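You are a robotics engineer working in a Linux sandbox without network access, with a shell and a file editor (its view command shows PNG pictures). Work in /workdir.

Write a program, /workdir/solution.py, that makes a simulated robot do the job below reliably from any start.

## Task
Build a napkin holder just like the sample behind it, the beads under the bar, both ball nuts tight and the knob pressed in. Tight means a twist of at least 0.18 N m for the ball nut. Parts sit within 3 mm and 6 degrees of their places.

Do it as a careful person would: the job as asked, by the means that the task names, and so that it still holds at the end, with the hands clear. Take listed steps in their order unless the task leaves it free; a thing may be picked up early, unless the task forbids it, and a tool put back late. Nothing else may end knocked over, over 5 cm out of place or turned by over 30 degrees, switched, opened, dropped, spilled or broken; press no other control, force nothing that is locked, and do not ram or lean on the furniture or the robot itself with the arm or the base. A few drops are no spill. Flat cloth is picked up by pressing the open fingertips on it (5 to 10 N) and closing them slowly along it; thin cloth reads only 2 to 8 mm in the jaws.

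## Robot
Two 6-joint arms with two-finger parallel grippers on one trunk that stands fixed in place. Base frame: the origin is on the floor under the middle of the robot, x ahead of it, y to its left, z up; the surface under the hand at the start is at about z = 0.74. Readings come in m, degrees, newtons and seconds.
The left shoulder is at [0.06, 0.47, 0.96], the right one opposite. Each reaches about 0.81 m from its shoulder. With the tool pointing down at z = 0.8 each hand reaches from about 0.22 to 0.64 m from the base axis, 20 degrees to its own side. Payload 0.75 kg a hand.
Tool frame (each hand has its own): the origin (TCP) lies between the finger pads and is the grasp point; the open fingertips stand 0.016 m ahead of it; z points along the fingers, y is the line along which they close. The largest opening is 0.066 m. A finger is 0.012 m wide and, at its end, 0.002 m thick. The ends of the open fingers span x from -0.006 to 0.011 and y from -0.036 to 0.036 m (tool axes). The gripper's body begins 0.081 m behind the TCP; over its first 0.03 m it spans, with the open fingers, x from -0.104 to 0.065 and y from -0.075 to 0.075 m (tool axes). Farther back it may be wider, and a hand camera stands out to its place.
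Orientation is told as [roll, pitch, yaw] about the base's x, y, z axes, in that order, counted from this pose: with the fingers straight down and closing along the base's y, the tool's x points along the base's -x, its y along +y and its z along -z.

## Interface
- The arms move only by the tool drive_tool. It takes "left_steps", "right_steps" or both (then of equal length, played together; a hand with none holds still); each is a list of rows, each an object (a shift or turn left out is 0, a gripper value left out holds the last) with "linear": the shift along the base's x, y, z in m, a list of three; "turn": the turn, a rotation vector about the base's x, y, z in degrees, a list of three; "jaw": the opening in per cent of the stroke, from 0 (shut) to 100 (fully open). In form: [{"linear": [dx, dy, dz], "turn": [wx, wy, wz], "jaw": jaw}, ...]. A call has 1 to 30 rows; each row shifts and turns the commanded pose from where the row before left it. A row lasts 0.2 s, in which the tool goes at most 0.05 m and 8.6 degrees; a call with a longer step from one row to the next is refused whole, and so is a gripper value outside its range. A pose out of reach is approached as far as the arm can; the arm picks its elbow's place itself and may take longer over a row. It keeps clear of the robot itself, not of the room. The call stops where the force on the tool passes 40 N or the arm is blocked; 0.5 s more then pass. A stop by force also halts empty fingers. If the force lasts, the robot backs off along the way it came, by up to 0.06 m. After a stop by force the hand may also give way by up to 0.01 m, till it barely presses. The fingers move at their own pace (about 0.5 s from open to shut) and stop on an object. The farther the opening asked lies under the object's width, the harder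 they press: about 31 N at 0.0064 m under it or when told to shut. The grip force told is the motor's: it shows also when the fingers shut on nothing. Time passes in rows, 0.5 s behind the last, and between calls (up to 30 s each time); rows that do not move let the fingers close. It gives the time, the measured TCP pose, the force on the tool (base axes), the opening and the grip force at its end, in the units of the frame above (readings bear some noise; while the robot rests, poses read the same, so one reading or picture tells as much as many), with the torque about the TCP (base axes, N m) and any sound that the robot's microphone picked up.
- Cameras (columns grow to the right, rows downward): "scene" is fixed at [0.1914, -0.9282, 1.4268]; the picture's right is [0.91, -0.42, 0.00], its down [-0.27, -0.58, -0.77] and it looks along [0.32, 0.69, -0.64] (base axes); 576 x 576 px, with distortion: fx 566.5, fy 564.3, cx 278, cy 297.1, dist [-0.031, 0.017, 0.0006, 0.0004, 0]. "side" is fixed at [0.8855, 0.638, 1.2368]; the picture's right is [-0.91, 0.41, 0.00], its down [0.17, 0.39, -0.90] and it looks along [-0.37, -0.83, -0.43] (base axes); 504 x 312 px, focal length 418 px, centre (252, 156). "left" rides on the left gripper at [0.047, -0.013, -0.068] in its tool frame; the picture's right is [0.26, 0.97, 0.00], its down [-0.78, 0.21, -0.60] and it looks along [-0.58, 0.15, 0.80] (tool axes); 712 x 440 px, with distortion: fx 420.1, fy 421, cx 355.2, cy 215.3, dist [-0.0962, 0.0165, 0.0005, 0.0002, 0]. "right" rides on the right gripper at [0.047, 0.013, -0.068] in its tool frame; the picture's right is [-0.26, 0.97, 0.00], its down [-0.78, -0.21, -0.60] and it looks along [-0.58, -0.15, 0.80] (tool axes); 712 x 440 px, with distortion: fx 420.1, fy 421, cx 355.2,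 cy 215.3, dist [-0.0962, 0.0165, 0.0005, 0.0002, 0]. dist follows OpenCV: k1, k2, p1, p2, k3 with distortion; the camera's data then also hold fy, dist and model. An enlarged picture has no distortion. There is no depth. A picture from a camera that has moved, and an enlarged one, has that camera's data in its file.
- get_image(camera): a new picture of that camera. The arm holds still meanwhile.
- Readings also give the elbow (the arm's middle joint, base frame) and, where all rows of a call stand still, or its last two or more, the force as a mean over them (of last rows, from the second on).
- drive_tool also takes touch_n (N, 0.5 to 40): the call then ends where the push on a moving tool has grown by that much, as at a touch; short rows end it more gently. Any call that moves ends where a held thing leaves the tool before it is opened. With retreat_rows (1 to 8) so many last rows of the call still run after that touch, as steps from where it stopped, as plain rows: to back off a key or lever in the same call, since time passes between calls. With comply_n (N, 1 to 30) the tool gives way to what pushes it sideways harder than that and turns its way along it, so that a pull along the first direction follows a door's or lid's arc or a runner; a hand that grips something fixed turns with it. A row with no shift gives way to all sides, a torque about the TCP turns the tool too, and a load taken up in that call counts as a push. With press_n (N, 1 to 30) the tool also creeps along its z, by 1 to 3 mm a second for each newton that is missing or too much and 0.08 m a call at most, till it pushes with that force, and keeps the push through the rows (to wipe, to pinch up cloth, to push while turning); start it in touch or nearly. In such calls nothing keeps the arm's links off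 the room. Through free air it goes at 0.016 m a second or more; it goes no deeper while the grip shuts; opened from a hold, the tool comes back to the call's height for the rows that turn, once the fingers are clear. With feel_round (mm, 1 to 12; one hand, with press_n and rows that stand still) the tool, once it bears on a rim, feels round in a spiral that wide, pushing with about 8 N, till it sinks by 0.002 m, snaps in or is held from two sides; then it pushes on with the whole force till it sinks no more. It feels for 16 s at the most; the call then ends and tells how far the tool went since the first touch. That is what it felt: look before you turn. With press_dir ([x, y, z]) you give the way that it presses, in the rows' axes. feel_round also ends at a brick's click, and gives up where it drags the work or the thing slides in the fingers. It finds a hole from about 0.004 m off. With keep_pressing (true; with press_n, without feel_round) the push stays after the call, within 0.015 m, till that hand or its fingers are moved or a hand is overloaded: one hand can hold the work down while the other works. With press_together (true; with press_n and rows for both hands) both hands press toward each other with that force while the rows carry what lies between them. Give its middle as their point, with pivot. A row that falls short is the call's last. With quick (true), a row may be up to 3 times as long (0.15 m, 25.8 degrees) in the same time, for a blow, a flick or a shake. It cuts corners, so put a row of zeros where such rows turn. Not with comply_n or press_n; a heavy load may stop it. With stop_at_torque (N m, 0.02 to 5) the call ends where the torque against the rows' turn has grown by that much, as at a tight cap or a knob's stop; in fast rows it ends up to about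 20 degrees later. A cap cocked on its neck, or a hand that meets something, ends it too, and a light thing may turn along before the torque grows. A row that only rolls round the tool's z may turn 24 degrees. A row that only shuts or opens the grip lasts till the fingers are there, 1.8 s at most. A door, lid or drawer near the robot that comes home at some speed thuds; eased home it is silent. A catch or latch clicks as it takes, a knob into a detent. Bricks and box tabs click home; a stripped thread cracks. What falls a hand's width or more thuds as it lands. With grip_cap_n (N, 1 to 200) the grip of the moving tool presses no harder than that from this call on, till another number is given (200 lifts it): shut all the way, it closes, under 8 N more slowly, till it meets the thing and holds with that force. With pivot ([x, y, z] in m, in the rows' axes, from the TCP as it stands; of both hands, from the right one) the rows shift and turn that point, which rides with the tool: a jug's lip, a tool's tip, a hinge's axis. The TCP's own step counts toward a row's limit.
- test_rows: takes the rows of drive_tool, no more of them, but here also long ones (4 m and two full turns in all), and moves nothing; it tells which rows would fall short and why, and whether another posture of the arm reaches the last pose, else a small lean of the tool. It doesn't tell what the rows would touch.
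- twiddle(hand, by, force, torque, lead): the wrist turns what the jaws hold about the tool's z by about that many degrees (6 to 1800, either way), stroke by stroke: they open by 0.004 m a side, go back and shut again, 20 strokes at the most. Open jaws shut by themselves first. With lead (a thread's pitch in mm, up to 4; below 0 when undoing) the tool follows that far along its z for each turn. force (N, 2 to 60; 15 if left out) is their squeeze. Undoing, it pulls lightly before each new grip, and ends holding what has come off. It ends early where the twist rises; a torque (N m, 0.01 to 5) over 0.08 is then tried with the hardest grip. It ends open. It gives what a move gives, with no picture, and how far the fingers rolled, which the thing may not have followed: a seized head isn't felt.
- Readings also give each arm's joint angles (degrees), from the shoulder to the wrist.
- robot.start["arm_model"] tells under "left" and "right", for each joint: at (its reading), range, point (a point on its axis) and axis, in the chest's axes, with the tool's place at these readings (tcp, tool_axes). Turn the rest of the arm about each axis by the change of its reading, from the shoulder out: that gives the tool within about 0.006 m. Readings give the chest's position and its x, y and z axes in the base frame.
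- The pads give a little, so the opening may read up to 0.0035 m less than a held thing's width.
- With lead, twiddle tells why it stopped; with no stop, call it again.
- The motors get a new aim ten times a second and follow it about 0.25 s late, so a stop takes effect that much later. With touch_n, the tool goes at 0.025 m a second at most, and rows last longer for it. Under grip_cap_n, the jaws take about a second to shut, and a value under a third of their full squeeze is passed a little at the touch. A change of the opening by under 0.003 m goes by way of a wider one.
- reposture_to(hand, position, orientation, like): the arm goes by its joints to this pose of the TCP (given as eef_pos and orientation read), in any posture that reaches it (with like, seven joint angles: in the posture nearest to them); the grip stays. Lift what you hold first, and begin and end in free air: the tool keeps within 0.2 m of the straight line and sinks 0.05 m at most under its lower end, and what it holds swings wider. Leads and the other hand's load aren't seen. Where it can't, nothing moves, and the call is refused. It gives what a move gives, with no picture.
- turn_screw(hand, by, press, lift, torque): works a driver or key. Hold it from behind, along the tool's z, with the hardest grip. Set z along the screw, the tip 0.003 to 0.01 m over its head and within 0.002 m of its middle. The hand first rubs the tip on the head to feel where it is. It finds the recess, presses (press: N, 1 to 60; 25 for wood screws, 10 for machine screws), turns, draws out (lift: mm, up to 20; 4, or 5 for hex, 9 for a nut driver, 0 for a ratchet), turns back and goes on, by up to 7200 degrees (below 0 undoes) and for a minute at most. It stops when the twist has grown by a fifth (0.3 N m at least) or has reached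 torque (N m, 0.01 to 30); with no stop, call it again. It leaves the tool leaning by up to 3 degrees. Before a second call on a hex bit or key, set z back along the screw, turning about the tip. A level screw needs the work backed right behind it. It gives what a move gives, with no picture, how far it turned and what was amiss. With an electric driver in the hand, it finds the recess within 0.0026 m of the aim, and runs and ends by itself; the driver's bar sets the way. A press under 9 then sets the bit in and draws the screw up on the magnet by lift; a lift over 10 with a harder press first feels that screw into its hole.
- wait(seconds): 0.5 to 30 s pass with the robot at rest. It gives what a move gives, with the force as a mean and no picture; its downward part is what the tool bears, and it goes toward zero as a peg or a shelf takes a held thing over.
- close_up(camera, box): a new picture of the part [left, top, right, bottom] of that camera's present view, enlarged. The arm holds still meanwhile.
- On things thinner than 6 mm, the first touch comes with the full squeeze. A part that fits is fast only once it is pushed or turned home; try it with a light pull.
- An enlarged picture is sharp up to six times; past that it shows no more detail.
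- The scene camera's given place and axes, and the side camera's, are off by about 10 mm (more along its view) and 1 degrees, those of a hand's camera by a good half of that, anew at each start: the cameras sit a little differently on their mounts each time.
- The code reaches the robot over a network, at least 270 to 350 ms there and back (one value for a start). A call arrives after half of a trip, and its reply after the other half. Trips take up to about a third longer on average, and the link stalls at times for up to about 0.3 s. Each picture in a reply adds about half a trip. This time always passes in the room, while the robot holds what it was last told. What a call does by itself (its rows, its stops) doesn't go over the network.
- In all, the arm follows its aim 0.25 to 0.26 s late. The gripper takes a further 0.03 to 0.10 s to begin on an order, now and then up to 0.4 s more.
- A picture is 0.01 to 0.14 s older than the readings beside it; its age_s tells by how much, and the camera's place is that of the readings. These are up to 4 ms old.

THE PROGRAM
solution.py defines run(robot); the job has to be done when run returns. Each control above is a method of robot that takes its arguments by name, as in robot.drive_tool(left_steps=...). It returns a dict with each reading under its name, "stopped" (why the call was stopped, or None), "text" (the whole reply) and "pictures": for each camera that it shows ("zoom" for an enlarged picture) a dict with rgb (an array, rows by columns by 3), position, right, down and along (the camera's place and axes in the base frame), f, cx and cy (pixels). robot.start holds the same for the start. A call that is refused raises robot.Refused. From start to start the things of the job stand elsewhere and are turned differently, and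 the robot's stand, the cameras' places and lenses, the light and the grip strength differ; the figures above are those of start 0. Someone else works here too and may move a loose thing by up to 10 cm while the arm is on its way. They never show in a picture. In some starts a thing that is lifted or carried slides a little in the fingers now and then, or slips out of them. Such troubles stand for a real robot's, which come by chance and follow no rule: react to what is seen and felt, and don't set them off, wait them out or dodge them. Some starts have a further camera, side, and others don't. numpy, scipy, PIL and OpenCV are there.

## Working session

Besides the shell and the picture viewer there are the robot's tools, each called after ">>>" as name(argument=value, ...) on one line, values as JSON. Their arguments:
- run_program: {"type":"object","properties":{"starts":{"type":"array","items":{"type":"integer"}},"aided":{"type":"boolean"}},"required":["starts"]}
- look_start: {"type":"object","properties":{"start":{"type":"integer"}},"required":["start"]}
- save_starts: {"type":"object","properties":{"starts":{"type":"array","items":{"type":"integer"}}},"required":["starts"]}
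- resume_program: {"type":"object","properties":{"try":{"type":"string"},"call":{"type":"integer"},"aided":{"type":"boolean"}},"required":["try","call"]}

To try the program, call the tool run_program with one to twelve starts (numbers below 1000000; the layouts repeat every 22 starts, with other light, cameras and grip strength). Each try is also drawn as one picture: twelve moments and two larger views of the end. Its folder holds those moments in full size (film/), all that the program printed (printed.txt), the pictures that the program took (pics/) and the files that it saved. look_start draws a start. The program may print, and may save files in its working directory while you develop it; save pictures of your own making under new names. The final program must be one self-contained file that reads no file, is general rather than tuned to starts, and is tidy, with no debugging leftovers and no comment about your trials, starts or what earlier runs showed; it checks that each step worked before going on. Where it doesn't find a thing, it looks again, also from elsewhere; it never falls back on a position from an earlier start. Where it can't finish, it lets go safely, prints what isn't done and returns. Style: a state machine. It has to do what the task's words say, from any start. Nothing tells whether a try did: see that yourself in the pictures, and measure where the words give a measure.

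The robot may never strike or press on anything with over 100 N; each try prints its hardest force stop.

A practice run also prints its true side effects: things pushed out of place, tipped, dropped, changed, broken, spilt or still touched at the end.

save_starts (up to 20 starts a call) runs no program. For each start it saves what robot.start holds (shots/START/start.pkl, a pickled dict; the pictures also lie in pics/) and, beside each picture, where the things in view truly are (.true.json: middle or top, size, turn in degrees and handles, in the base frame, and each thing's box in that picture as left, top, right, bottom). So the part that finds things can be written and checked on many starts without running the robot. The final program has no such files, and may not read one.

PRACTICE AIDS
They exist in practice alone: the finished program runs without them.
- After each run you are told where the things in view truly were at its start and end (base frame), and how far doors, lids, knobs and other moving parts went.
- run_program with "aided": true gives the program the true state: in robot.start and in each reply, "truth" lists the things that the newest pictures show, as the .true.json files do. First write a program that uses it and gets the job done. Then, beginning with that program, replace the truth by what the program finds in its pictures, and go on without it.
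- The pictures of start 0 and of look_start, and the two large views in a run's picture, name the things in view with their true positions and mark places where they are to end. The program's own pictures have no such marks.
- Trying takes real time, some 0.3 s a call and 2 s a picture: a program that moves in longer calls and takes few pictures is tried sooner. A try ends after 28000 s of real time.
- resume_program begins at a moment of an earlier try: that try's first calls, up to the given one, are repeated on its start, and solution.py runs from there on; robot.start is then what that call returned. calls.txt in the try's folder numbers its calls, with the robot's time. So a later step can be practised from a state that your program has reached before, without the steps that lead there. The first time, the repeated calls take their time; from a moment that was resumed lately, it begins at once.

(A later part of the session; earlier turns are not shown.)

```bash
cd /workdir; ls -la . src tools exp; wc -l src/*.py; cat tools/build.sh
```

```text
.:
total 92
drwxr-xr-x 10 agent agent  4096 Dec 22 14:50 .
drwxr-xr-x 22 root  root   4096 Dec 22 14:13 ..
drwxr-xr-x  2 agent agent  4096 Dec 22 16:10 exp
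drwxr-xr-x  2 agent agent  4096 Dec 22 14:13 pics
drwxr-xr-x 43 agent agent  4096 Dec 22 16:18 runs
drwxr-xr-x 26 agent agent  4096 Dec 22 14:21 shots
-rw-r--r--  1 agent agent 46263 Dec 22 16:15 solution.py
drwxr-xr-x  2 agent agent  4096 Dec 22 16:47 src
drwxr-xr-x  3 agent agent  4096 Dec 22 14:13 start0
drwxr-xr-x  2 agent agent  4096 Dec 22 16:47 tools
drwxr-xr-x  2 agent agent  4096 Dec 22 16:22 view

exp:
total 48
drwxr-xr-x  2 agent agent 4096 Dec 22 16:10 .
drwxr-xr-x 10 agent agent 4096 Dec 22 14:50 ..
-rw-r--r--  1 agent agent 2623 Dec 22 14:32 calib.py
-rw-r--r--  1 agent agent 9737 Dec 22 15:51 common.py
-rw-r--r--  1 agent agent 2556 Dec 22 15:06 e1.py
-rw-r--r--  1 agent agent 1063 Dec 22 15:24 e2.py
-rw-r--r--  1 agent agent 3294 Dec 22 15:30 e3.py
-rw-r--r--  1 agent agent 5577 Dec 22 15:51 e4.py
-rw-r--r--  1 agent agent 2284 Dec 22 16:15 s1.py

src:
total 112
drwxr-xr-x  2 agent agent  4096 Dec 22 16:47 .
drwxr-xr-x 10 agent agent  4096 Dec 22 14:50 ..
-rw-r--r--  1 agent agent  5433 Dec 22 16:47 a_geometry.py
-rw-r--r--  1 agent agent 25298 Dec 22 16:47 b_vision.py
-rw-r--r--  1 agent agent  4974 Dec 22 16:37 c_shapes.py
-rw-r--r--  1 agent agent  3003 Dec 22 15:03 d_calibration.py
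-rw-r--r--  1 agent agent  2111 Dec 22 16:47 dev_log.py
-rw-r--r--  1 agent agent  9569 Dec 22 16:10 e_arm.py
-rw-r--r--  1 agent agent  8379 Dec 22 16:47 f_kit.py
-rw-r--r--  1 agent agent  7625 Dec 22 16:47 g_world.py
-rw-r--r--  1 agent agent  5903 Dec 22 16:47 h_finding.py
-rw-r--r--  1 agent agent 11114 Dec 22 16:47 i_eyes.py

tools:
total 156
drwxr-xr-x  2 agent agent 4096 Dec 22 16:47 .
drwxr-xr-x 10 agent agent 4096 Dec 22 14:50 ..
-rwxr-xr-x  1 agent agent  274 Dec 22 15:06 build.sh
-rw-r--r--  1 agent agent 3447 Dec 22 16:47 lib.py
-rw-r--r--  1 agent agent  568 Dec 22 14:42 logs.py
-rw-r--r--  1 agent agent  481 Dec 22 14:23 m.py
-rw-r--r--  1 agent agent  317 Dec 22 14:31 m2.py
-rw-r--r--  1 agent agent  722 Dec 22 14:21 mont.py
-rw-r--r--  1 agent agent  654 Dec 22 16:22 t_all.py
-rw-r--r--  1 agent agent  931 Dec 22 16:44 t_c.py
-rw-r--r--  1 agent agent 1411 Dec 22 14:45 t_cal.py
-rw-r--r--  1 agent agent 2334 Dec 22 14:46 t_cal2.py
-rw-r--r--  1 agent agent 2229 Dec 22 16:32 t_col.py
-rw-r--r--  1 agent agent 2163 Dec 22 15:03 t_ekf.py
-rw-r--r--  1 agent agent  514 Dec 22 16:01 t_f3.py
-rw-r--r--  1 agent agent 2105 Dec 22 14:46 t_fing.py
-rw-r--r--  1 agent agent  751 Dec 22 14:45 t_fing0.py
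-rw-r--r--  1 agent agent 3450 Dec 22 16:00 t_fing2.py
-rw-r--r--  1 agent agent 1286 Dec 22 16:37 t_fix.py
-rw-r--r--  1 agent agent 1533 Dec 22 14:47 t_fric.py
-rw-r--r--  1 agent agent  531 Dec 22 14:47 t_fric2.py
-rw-r--r--  1 agent agent 1426 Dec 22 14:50 t_g.py
-rw-r--r--  1 agent agent  353 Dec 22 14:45 t_geo.py
-rw-r--r--  1 agent agent  637 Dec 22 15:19 t_j.py
-rw-r--r--  1 agent agent 2139 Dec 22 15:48 t_k.py
-rw-r--r--  1 agent agent  661 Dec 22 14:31 t_kin.py
-rw-r--r--  1 agent agent 1282 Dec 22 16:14 t_mask.py
-rw-r--r--  1 agent agent  730 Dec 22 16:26 t_o.py
-rw-r--r--  1 agent agent 2998 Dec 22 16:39 t_parts.py
-rw-r--r--  1 agent agent 1285 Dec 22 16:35 t_pl.py
-rw-r--r--  1 agent agent 1854 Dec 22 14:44 t_pnp.py
-rw-r--r--  1 agent agent 1556 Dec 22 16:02 t_prof.py
-rw-r--r--  1 agent agent 1907 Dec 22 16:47 t_replay.py
-rw-r--r--  1 agent agent  575 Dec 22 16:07 t_roll.py
-rw-r--r--  1 agent agent 2047 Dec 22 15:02 t_sp.py
-rw-r--r--  1 agent agent 1014 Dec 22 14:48 t_top.py
-rw-r--r--  1 agent agent  987 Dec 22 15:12 t_v.py
-rw-r--r--  1 agent agent  706 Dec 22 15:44 t_v2.py
-rw-r--r--  1 agent agent  946 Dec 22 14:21 truth.py
  168 src/a_geometry.py
  482 src/b_vision.py
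  121 src/c_shapes.py
   73 src/d_calibration.py
   64 src/dev_log.py
  180 src/e_arm.py
  149 src/f_kit.py
  163 src/g_world.py
  108 src/h_finding.py
  189 src/i_eyes.py
 1697 total
#!/bin/bash
# build.sh [dev file]: without an argument, the final program
cd /workdir
if [ -z "$1" ]; then cat src/[a-z]_*.py > solution.py; else cat src/[a-z]_*.py src/dev_log.py "$@" > solution.py; fi
python3 -c "import ast;ast.parse(open('/workdir/solution.py').read())"
```

```bash
cd /workdir; cat src/a_geometry.py src/c_shapes.py
```

```text
import functools
import itertools
import math

import cv2
import numpy as np
from scipy.optimize import linprog
from scipy.spatial import ConvexHull
from scipy.spatial.transform import Rotation

cv2.setNumThreads(1)

# ---------------------------------------------------------------- rigid motions

UP = np.array([0.0, 0.0, 1.0])
TOOL_DOWN = np.diag([-1.0, 1.0, -1.0])
DEG = math.pi / 180
MM = 0.001
SAME = np.eye(4)


def vec(*values):
    return np.array(values, float)


def norm(v):
    return float(np.linalg.norm(v))


def unit(v):
    return np.asarray(v, float) / (np.linalg.norm(v, axis=-1, keepdims=True) + 1e-12)


def wrap(angle, period=2 * math.pi):
    return (angle + period / 2) % period - period / 2


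def rot(rotvec):
    return cv2.Rodrigues(np.asarray(rotvec, float))[0]


def rotvec(R):
    return Rotation.from_matrix(R).as_rotvec()


def rot_x(a):
    c, s = math.cos(a), math.sin(a)
    return np.array([[1, 0, 0], [0, c, -s], [0, s, c]])


def rot_y(a):
    c, s = math.cos(a), math.sin(a)
    return np.array([[c, 0, s], [0, 1, 0], [-s, 0, c]])


def rot_z(a):
    c, s = math.cos(a), math.sin(a)
    return np.array([[c, -s, 0], [s, c, 0], [0, 0, 1]])


def pose(p=(0, 0, 0), R=None):
    T = np.eye(4)
    T[:3, 3] = p
    if R is not None:
        T[:3, :3] = R
    return T


def inv(T):
    return pose(-T[:3, :3].T @ T[:3, 3], T[:3, :3].T)


def apply(T, points):
    return np.asarray(points, float) @ T[:3, :3].T + T[:3, 3]


def shifted(T, shift):
    moved = T.copy()
    moved[..., :3, 3] += shift
    return moved


def nudged(T, step):
    """T shifted by step[:3] and turned about its own origin by step[3:], both in the outer axes."""
    return pose(T[:3, 3] + step[:3], rot(step[3:]) @ T[:3, :3])


def difference(A, B):
    """The step that nudges B into A."""
    return np.r_[A[:3, 3] - B[:3, 3], rotvec(A[:3, :3] @ B[:3, :3].T)]


def yaw_of(T):
    return math.atan2(T[1, 0], T[0, 0])


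def heading(a):
    return vec(math.cos(a), math.sin(a), 0)


def turn_between(a, b):
    """The least rotation that takes direction a to direction b."""
    axis = np.cross(a, b)
    return rot(unit(axis) * math.atan2(norm(axis), float(np.dot(a, b))))


def tool_axes(yaw, tilt=0.0, lean=0.0):
    """Fingers down; the camera looks toward yaw, the fingertips are tilted that way and leant to its left."""
    return rot_z(yaw) @ rot_y(-tilt) @ rot_x(lean) @ TOOL_DOWN


# ---------------------------------------------------------------- arm kinematics


class Kinematics:
    """Waist, shoulder, elbow and a spherical wrist; angles in radians, counted alike for both arms."""

    def __init__(self, model, chest):
        points = np.array(model["point"], float)
        at = np.array(model["at"], float) * DEG
        self.shoulder = np.round(points[1] + chest, 3)
        upper = points[3] - points[1]
        self.upper = norm(upper)
        self.crank = math.atan2(norm(upper[:2]), upper[2]) - at[1]
        self.fore = norm(points[5] - points[3])
        self.hand = norm(np.array(model["tcp"]) - points[5])
        side = math.copysign(1, model["axis"][0][2])
        self.signs = vec(side, 1, 1, side, 1, side)
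        limits = np.array(model["range"], float)[[0, 1, 3, 4, 5, 6]] * DEG
        self.low, self.high = limits[:, 0], limits[:, 1]

    def from_reading(self, angles):
        return np.array(angles, float)[[0, 1, 3, 4, 5, 6]] * DEG * self.signs

    def chain(self, q):
        """The tool's pose, and a point on each joint's axis with that axis."""
        waist = rot_z(q[0])
        elbow = self.shoulder + waist @ rot_y(q[1] + self.crank) @ UP * self.upper
        fore = waist @ rot_y(q[1] + q[2])
        wrist = elbow + fore[:, 2] * self.fore
        rolled = fore @ rot_z(q[3])
        R = rolled @ rot_y(q[4]) @ rot_z(q[5])
        points = np.array([self.shoulder, self.shoulder, elbow, wrist, wrist, wrist])
        axes = np.array([UP, waist[:, 1], waist[:, 1], fore[:, 2], rolled[:, 1], R[:, 2]])
        return pose(wrist + R[:, 2] * self.hand, R), points, axes

    def forward(self, q):
        return self.chain(q)[0]

    def jacobian(self, q):
        T, points, axes = self.chain(q)
        return np.vstack([np.cross(axes, T[:3, 3] - points).T, axes.T])

    def inverse(self, T):
        """Joint angles with the elbow up and the wrist bent down, for a pose or a stack of them; nan beyond the arm's length."""
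        d = T[..., :3, 3] - T[..., :3, 2] * self.hand - self.shoulder
        span = np.linalg.norm(d, axis=-1)
        span = np.where((span > 0.05) & (span < self.upper + self.fore), span, np.nan)
        at_shoulder = np.arccos((self.upper ** 2 + span ** 2 - self.fore ** 2) / (2 * self.upper * span))
        at_elbow = np.arccos((self.upper ** 2 + self.fore ** 2 - span ** 2) / (2 * self.upper * self.fore))
        q0 = np.arctan2(d[..., 1], d[..., 0])
        q1 = np.arctan2(np.hypot(d[..., 0], d[..., 1]), d[..., 2]) - at_shoulder - self.crank
        q2 = math.pi - at_elbow + self.crank
        c0, s0, c, s = (f(a)[..., None] for a in (q0, q1 + q2) for f in (np.cos, np.sin))
        outward, y = c0 * T[..., 0, :3] + s0 * T[..., 1, :3], c0 * T[..., 1, :3] - s0 * T[..., 0, :3]
        x, z = c * outward - s * T[..., 2, :3], s * outward + c * T[..., 2, :3]
        return np.stack([q0, q1, q2, np.arctan2(y[..., 2], x[..., 2]), np.arccos(np.clip(z[..., 2], -1, 1)),
                         np.arctan2(z[..., 1], -z[..., 0])], -1)


# ---------------------------------------------------------------- the kit, in mm

TABLE_Z = 0.740
TRAY_Z = TABLE_Z + 16 * MM
BASE_Z = TABLE_Z + 18 * MM
ROD_X, ROD_TOP = 80 * MM, 93 * MM
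HOLES_Y = vec(-60, -31, 31, 60) * MM
SLOT_Y = -70 * MM
PLINTH_Z = TABLE_Z + 40 * MM


def mm(*values):
    return np.array(values, float) * MM


def slot_shape():
    shape = Shape().box(mm(-40, -7.4, 0), mm(40, 7.4, 11.8), bottom=False)
    for k in (-1, 1):
        shape.line(mm(-35.5, 3.5 * k, 11.8), mm(35.5, 3.5 * k, 11.8), UP, UP, darker=vec(0, -k, 0))
        shape.line(mm(35.5 * k, -3.5, 11.8), mm(35.5 * k, 3.5, 11.8), UP, UP, darker=vec(-k, 0, 0))
    return shape


def base_shape():
    shape = block_shape(98, 78, 18)
    for x in (-ROD_X, ROD_X):
        for y in HOLES_Y:
            shape.circle(vec(x, y, 0), 4 * MM, hole=True)
        shape.round(mm((2.75, 2), (2.75, 91.5), (1.8, 92.5)), (x, 0, 0), 0.002).post(2.9 * MM, 0, ROD_TOP, (x, 0, 0))
        shape.circle(vec(x, 0, 92.4 * MM), 1.8 * MM, n=10)
    return shape


def block_shape(half_x, half_y, height):
    return Shape().box(mm(-half_x, -half_y, -height), mm(half_x, half_y, 0), bottom=False, step=0.004)


def peg_shape():
    return Shape().post(2.5 * MM, 0, 10 * MM)


def spindle_shape():
    half = [(6.5, 14), (6.2, 16), (5.1, 19.8), (6.2, 23.5), (6.5, 25.5), (6.5, 30)]
    tenon = [(4, 30), (4, 39), (2.5, 40.5)]
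    shape = Shape().round(mm(*[(r, -z) for r, z in half[::-1]], *half))
    shape.round(mm(*tenon)).round(mm(*[(r, -z) for r, z in tenon[::-1]]))
    for k in (-1, 1):
        shape.circle(mm(0, 0, 30 * k), 6.5 * MM, k).circle(mm(0, 0, 40.5 * k), 2.5 * MM, k, n=10)
        shape.post(6.5 * MM, 24.5 * MM * k, 30 * MM * k)
    return shape.post(6.5 * MM, -15 * MM, 15 * MM).post(5.3 * MM, -25 * MM, 25 * MM).post(4 * MM, -40 * MM, 40 * MM)


def ring_shape(radius, half_height, chamfer):
    band, face = half_height - chamfer, radius - chamfer
    shape = Shape().round(mm((face, -half_height), (radius, -band), (radius, band), (face, half_height)), step=0.0007)
    for k in (-1, 1):
        shape.circle(mm(0, 0, half_height * k), 3.5 * MM, k, hole=True)
        shape.rim(half_height * k * MM, face * MM, UP * k, vec(1, 0, k)).rim(band * k * MM, radius * MM, vec(1, 0, k), vec(1, 0, 0))
        shape.post(face * MM, half_height * k * MM, band * k * MM, top_radius=radius * MM)
    return shape.post(radius * MM, -band * MM, band * MM)


def strip_shape(half_length, half_width, holes):
    shape = Shape().box(mm(-half_length, -half_width, -6), mm(half_length, half_width, 6))
    for x, radius in holes:
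        for k in (-1, 1):
            shape.circle(mm(x, 0, 6 * k), radius * MM, k, hole=True)
    return shape


def rail_shape():
    return strip_shape(75, 11, [(0, 3.6), (-31, 4.2), (31, 4.2), (-60, 4.2), (60, 4.2)])


def bar_shape():
    return strip_shape(94, 12, [(0, 3.6), (-80, 3.8), (80, 3.8)])


def plate_shape():
    return Shape().box(mm(-35, -3, -14), mm(35, 3, 14))


def nut_shape():
    shape = Shape().ball(mm(0, 0, 0), 12.5 * MM, -10.3 * MM).round(mm((7, -12.5), (7, -10.4)), step=0.0005)
    shape.circle(mm(0, 0, -12.5), 7 * MM, -1, n=28).circle(mm(0, 0, -12.5), 3.2 * MM, -1, hole=True)
    for k in (-1, 1):
        shape.post(12.5 * MM, 0, 7 * MM * k, top_radius=10.4 * MM).post(10.4 * MM, 7 * MM * k, 12 * MM * k, top_radius=4.5 * MM)
    return shape


def knob_shape():
    shape = Shape().round(mm((3, -8), (4, -7), (4, 0)))
    shape.round(mm((8, 0), (8, 3), (5, 6), (5, 10), (11, 13), (11, 20.5), (10.3, 22.2), (8.5, 23)))
    outward = vec(1, 0, 0)
    shape.rim(0, 8 * MM, -UP, outward).rim(13 * MM, 11 * MM, vec(1, 0, -2), outward)
    shape.rim(22.6 * MM, 9.8 * MM, vec(1, 0, 2), vec(2, 0, 1))
    return shape.post(11 * MM, 13 * MM, 22.5 * MM).post(8 * MM, 0, 3 * MM).post(4.5 * MM, -8 * MM, 13 * MM)


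def finger_edges(width):
    """The outline of the two fingers that their own camera sees, in the tool's axes."""
    shape = Shape()
    for k in (-1, 1):
        def at(x, y, z):
            return vec(x * MM, k * (width / 2 + y * MM), z * MM)
        inward, front = vec(0, -k, 0), vec(1, 0, 0)
        near, far = at(8.1, 0.07, 16), at(-1.9, 0.07, 16)
        shape.line(near, far, inward, inward, 0.0005, -UP).line(far, at(-15.8, 3.9, -24), inward, inward, 0.0007, front)
        shape.line(at(8.1, 1.6, 16), at(16.25, 18.9, -24), front, front, 0.0007, inward)
        shape.line(near, at(16.06, 3.9, -24), inward, inward, 0.001)
    return shape


def finger_solids(width):
    tip = mm((8.1, 0, 16), (-1.9, 0, 16), (8.1, 1.6, 16), (-1.9, 1.6, 16),
             (17.5, 4.4, -30), (-18, 4.4, -30), (17.5, 21.5, -30), (-18, 21.5, -30))
    root = mm((17.5, 4.4, -30), (-18, 4.4, -30), (17.5, 24, -28), (-18, 24, -28), (24, 12, -34),
              (26, 12, -60), (26, 36, -60), (24, 33, -34), (-24, 5, -60), (-24, 36, -60))
    return [(corners + vec(0, width / 2, 0)) * vec(1, k, 1) for k in (-1, 1) for corners in (tip, root)]
```

```bash
cd /workdir; cat src/e_arm.py src/d_calibration.py
```

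```text
# ---------------------------------------------------------------- arms

DEAD_BAND = vec(0.27, 0.65, 0.6, 0.1, 0.2, 0.3) * DEG       # how far a joint's command must lead before it follows
RUN_UP = vec(0.9, 1.9, 2.0, 0.5, 0.9, 1.6) * DEG           # a swing of the command that surely crosses that band
GIVE = vec(0, 0.13, 0.2, 0.7, 0.6, 0) * DEG                # how far a joint sags for each N m
EASY_LOW = vec(-100, -60, 25, -115, 15, -167) * DEG
EASY_HIGH = vec(100, 63, 160, 115, 118, 167) * DEG
STROKE = 0.066


class Arm:
    """One arm with its gripper and camera. Poses are true ones; joint angles are as the motors read them."""

    def __init__(self, robot, belief, hand):
        self.robot, self.belief, self.hand = robot, belief, hand
        start = robot.start
        self.kinematics = Kinematics(start["arm_model"][hand], start["chest position"])
        self.shoulder = self.kinematics.shoulder
        self.told_mount = inv(tool_reading(start, hand)) @ camera_pose(start["pictures"][hand])
        self.names = [hand + " offsets", hand + " stand", hand + " mount"]
        belief.reset(self.names[0], np.zeros(6), vec(1.2, 0.7, 0.7, 2.5, 2.5, 2.5) * DEG)
        belief.reset(self.names[1], np.zeros(6), np.r_[0.008, 0.005, 0.003, vec(0.4, 0.4, 0.01) * DEG])
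        belief.reset(self.names[2], np.zeros(6), np.r_[0.005, 0.005, 0.007, vec(0.5, 0.5, 0.5) * DEG])
        self.held = None
        self.read(start)
        self.aim = self.q - self.sag(self.q)
        self.planned = self.q

    # what the readings mean

    def read(self, reply):
        told = self.kinematics.from_reading(reply[self.hand + "_joint angles"])
        self.q = self.agreed(told, tool_reading(reply, self.hand), 0.4)
        self.width = reply[self.hand + "_gripper_width"]
        self.squeeze = reply[self.hand + "_finger_force"]
        self.force = np.array(reply[self.hand + "_force"], float)
        self.moment = np.array(reply[self.hand + "_moment"], float)

    def agreed(self, q, told_pose, share):
        """Joint angles between q and those of a told pose of the tool."""
        J = self.kinematics.jacobian(q) * vec(1, 1, 1, 0.25, 0.25, 0.25)[:, None]
        miss = difference(told_pose, self.kinematics.forward(q)) * vec(1, 1, 1, 0.25, 0.25, 0.25)
        return q + share * np.linalg.solve(J.T @ J + 1e-4 * np.eye(6), J.T @ miss)

    def sag(self, q):
        T, points, axes = self.kinematics.chain(q)
        torque = np.zeros(6)
        for centre, mass, last in (((points[1] + points[2]) / 2, 0.8, 2), ((points[2] + points[3]) / 2, 0.9, 3),
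                                   (0.6 * points[3] + 0.4 * T[:3, 3], 0.9, 6)):
            arm = centre - points[:last]
            torque[:last] += 9.8 * mass * (arm[:, 0] * axes[:last, 1] - arm[:, 1] * axes[:last, 0])
        return GIVE * torque

    def stand(self, error):
        R = rot(error[3:])
        return pose(self.shoulder + error[:3] - R @ self.shoulder, R)

    def tool_at(self, q):
        return self.stand(self.belief[self.names[1]]) @ self.kinematics.forward(q + self.belief[self.names[0]])

    def camera_function(self, q):
        return lambda offsets, stand, mount: (self.stand(stand) @ self.kinematics.forward(q + offsets)
                                              @ nudged(self.told_mount, mount))

    @property
    def T(self):
        return self.tool_at(self.q)

    @property
    def mount(self):
        return nudged(self.told_mount, self.belief[self.names[2]])

    def solve(self, T):
        """The joint readings that put the tool at T, a pose or a stack of them."""
        return self.kinematics.inverse(inv(self.stand(self.belief[self.names[1]])) @ T) - self.belief[self.names[0]]

    def joints_for(self, T, slack=0.0):
        """The joint readings for a pose, or None if it is out of easy reach."""
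        q = self.solve(T)
        return q if (q > EASY_LOW - slack).all() and (q < EASY_HIGH + slack).all() else None

    def strain(self, T):
        """How awkward each pose of a stack is; infinite out of easy reach."""
        q = self.solve(T)
        room = np.nan_to_num(np.minimum(q - EASY_LOW, EASY_HIGH - q), nan=-1.0)
        cost = (np.maximum(1 - room / (18 * DEG), 0) ** 2).sum(-1) + np.nan_to_num(0.2 * q[..., 3] ** 2 + 0.03 * q[..., 5] ** 2)
        return np.where((room > 0).all(-1), cost, np.inf)

    # motion

    def send(self, steps, jaw=None, rest=0, **options):
        """Nudge the commanded pose by these steps, a row or more for each."""
        rows, command = [], self.kinematics.forward(self.aim)
        for step in steps:
            pieces = math.ceil(max(norm(step[:3]) / 0.049, norm(step[3:]) / (8.5 * DEG), 1e-6))
            rows += [{"linear": (step[:3] / pieces).tolist(), "turn": (step[3:] / pieces / DEG).tolist()} for _ in range(pieces)]
            command = nudged(command, step)
        rows += [{} for _ in range(rest if rows else max(rest, 1))]
        if jaw is not None:
            rows[0]["jaw"] = float(np.clip(jaw / STROKE * 100, 0, 100))
        for first in range(0, len(rows), 30):
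            reply = self.robot.drive_tool(**{self.hand + "_steps": rows[first:first + 30]}, **options)
            self.read(reply)
            if reply["stopped"]:
                break
        self.aim = self.kinematics.inverse(command)
        if reply["stopped"] or "press_n" in options or np.isnan(self.aim).any():
            self.lose_aim()
        return reply

    def lose_aim(self):
        """After the robot has changed its command by itself, tell it from how hard the tool is pushed."""
        self.planned = self.q
        self.aim = self.q - self.sag(self.q) - GIVE * 1.4 * (self.kinematics.jacobian(self.q)[:3].T @ self.force)

    def drive(self, path, jaw=None, rest=0, run_up=None, **options):
        """Follow a joint path through free air, the command leading by the joints' sag and friction.

        With run_up, each joint comes to its last angle from the side that those signs give."""
        q = self.planned
        lag = np.clip(self.aim - q + self.sag(q), -DEAD_BAND, DEAD_BAND)
        aims = [self.aim]
        for target in path:
            lag = np.clip(lag + 12 * np.where(np.abs(target - q) > 0.02 * DEG, target - q, 0), -DEAD_BAND, DEAD_BAND)
            q = target
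            aims.append(q - self.sag(q) + lag)
        if run_up is not None:
            lag = run_up * DEAD_BAND
            aims[-1:] = [q - self.sag(q) + lag - run_up * RUN_UP * share for share in (1, 1, 0.6, 0.25, 0)]
        commands = [self.kinematics.forward(aim) for aim in aims]
        reply = self.send([difference(b, a) for a, b in zip(commands, commands[1:])], jaw, rest, **options)
        if path and not reply["stopped"]:
            self.planned, self.aim = self.q, self.q - self.sag(self.q) + lag
        return reply

    def slide(self, shifts, jaw=None, rest=0, **options):
        """Shift the command without turning it, which the arm follows the most exactly."""
        true = self.kinematics.jacobian(self.q + self.belief[self.names[0]])
        told = self.kinematics.jacobian(self.q)
        rates = rot(self.belief[self.names[1]][3:]) @ (true @ np.linalg.inv(told))[:3, :3]
        steps = [np.r_[np.linalg.solve(rates, shift), 0, 0, 0] for shift in shifts]
        planned = self.kinematics.inverse(nudged(self.kinematics.forward(self.planned), sum(steps, np.zeros(6))))
        self.planned = self.planned if np.isnan(planned).any() else planned
        return self.send(steps, jaw, rest, **options)

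    def straight(self, start, end, step=0.02):
        """The joint path of a straight move, or None where it leaves the arm's reach."""
        d = difference(end, start)
        n = math.ceil(max(norm(d[:3]) / step, norm(d[3:]) / (7 * DEG), 1e-6))
        path = [self.joints_for(nudged(start, d * (i + 1) / n), 4 * DEG) for i in range(n)]
        return None if any(q is None for q in path) else path

    def swing(self, start, end, step=0.04):
        """The joint path of a move by the joints, eased at its end."""
        samples = [self.kinematics.forward(start + (end - start) * s) for s in np.linspace(0, 1, 7)]
        rates = np.array([difference(a, b) for a, b in zip(samples, samples[1:])]) * 6
        n = math.ceil(max(np.linalg.norm(rates[:, :3], axis=1).max() / step,
                          np.linalg.norm(rates[:, 3:], axis=1).max() / (7.6 * DEG), np.abs(end - start).max() / (12 * DEG), 1e-6))
        shares = np.r_[np.arange(1, n) / n, 1 - 0.3 / n, 1] if n > 1 else [1.0]
        return [start + (end - start) * s for s in shares]

    def sides(self, q, direction):
        """The way in which each joint turns as the tool goes on in that direction."""
        rates = np.linalg.solve(self.kinematics.jacobian(q), np.r_[direction, 0, 0, 0])
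        return np.where(rates > -0.3, 1.0, -1.0)

    def settle(self, point, place, direction=-UP, within=0.0006, tries=3):
        """Bring that point of the tool so near the place, ready to go on in the direction; tells how near it got."""
        side = unit(np.cross(UP, place - self.shoulder))
        for attempt in range(tries + 1):
            miss = place - apply(self.T, point)
            error = norm(miss - 0.75 * direction * (miss @ direction))
            if error < within or attempt == tries:
                return error
            share = 1.0 if error > 0.001 else 0.75
            self.slide([miss * share - 0.015 * direction - 0.007 * side, np.zeros(3), 0.007 * side + 0.003 * direction]
                       + [0.004 * direction] * 3, rest=1)
            self.planned = self.q


# ---------------------------------------------------------------- calibration


class Belief:
    """A joint Gaussian belief about named groups of numbers, fed with seen poses."""

    def __init__(self):
        self.mean, self.covariance, self.slots = np.zeros(0), np.zeros((0, 0)), {}

    def __getitem__(self, name):
        return self.mean[self.slots[name]]

    def reset(self, name, mean, sigma):
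        if name not in self.slots:
            self.slots[name] = np.arange(len(mean)) + len(self.mean)
            self.mean = np.pad(self.mean, (0, len(mean)))
            self.covariance = np.pad(self.covariance, (0, len(mean)))
        slot = self.slots[name]
        self.mean[slot] = mean
        self.covariance[slot] = self.covariance[:, slot] = 0
        self.loosen(name, sigma)

    def loosen(self, name, sigma):
        self.covariance[self.slots[name], self.slots[name]] += np.square(sigma)

    def linearise(self, function, names, at=None):
        """A pose as a function of the named groups: its value, and how it is nudged by each number of the belief."""
        values = (self.mean if at is None else at).copy()
        T = function(*(values[self.slots[name]] for name in names))
        J = np.zeros((6, len(values)))
        for i in np.concatenate([self.slots[name] for name in names]):
            values[i] += 1e-5
            other = function(*(values[self.slots[name]] for name in names))
            values[i] -= 1e-5
            turn = other[:3, :3] @ T[:3, :3].T
            J[:, i] = np.r_[other[:3, 3] - T[:3, 3], turn[2, 1], turn[0, 2], turn[1, 0]] / 1e-5
        return T, J

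    def predict(self, function, names):
        T, J = self.linearise(function, names)
        return T, J @ self.covariance @ J.T

    def update(self, function, names, seen, noise, gate=math.inf, at=None):
        """Take in a seen value of the pose, unless it is too unlikely; tells how unlikely it was."""
        around = self.mean if at is None else at
        for _ in range(2 if at is None else 1):
            T, J = self.linearise(function, names, around)
            miss = difference(seen, T) - J @ (self.mean - around)
            S = np.linalg.inv(J @ self.covariance @ J.T + noise)
            gain = self.covariance @ J.T @ S
            around = self.mean + gain @ miss
        surprise = float(miss @ S @ miss)
        if surprise < gate:
            self.mean = around
            keep = np.eye(len(around)) - gain @ J
            self.covariance = keep @ self.covariance @ keep.T + gain @ noise @ gain.T
        return surprise


def level_pose(place, z):
    return pose((place[0], place[1], z), rot_z(place[2]))


def camera_pose(picture):
    u, _, vt = np.linalg.svd(np.c_[picture["right"], picture["down"], picture["along"]])
    return pose(picture["position"], u @ vt)


def tool_reading(reply, hand):
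    turn = Rotation.from_euler("xyz", reply[hand + "_orientation"], degrees=True).as_matrix()
    return pose(reply[hand + "_eef_pos"], turn @ TOOL_DOWN)
```

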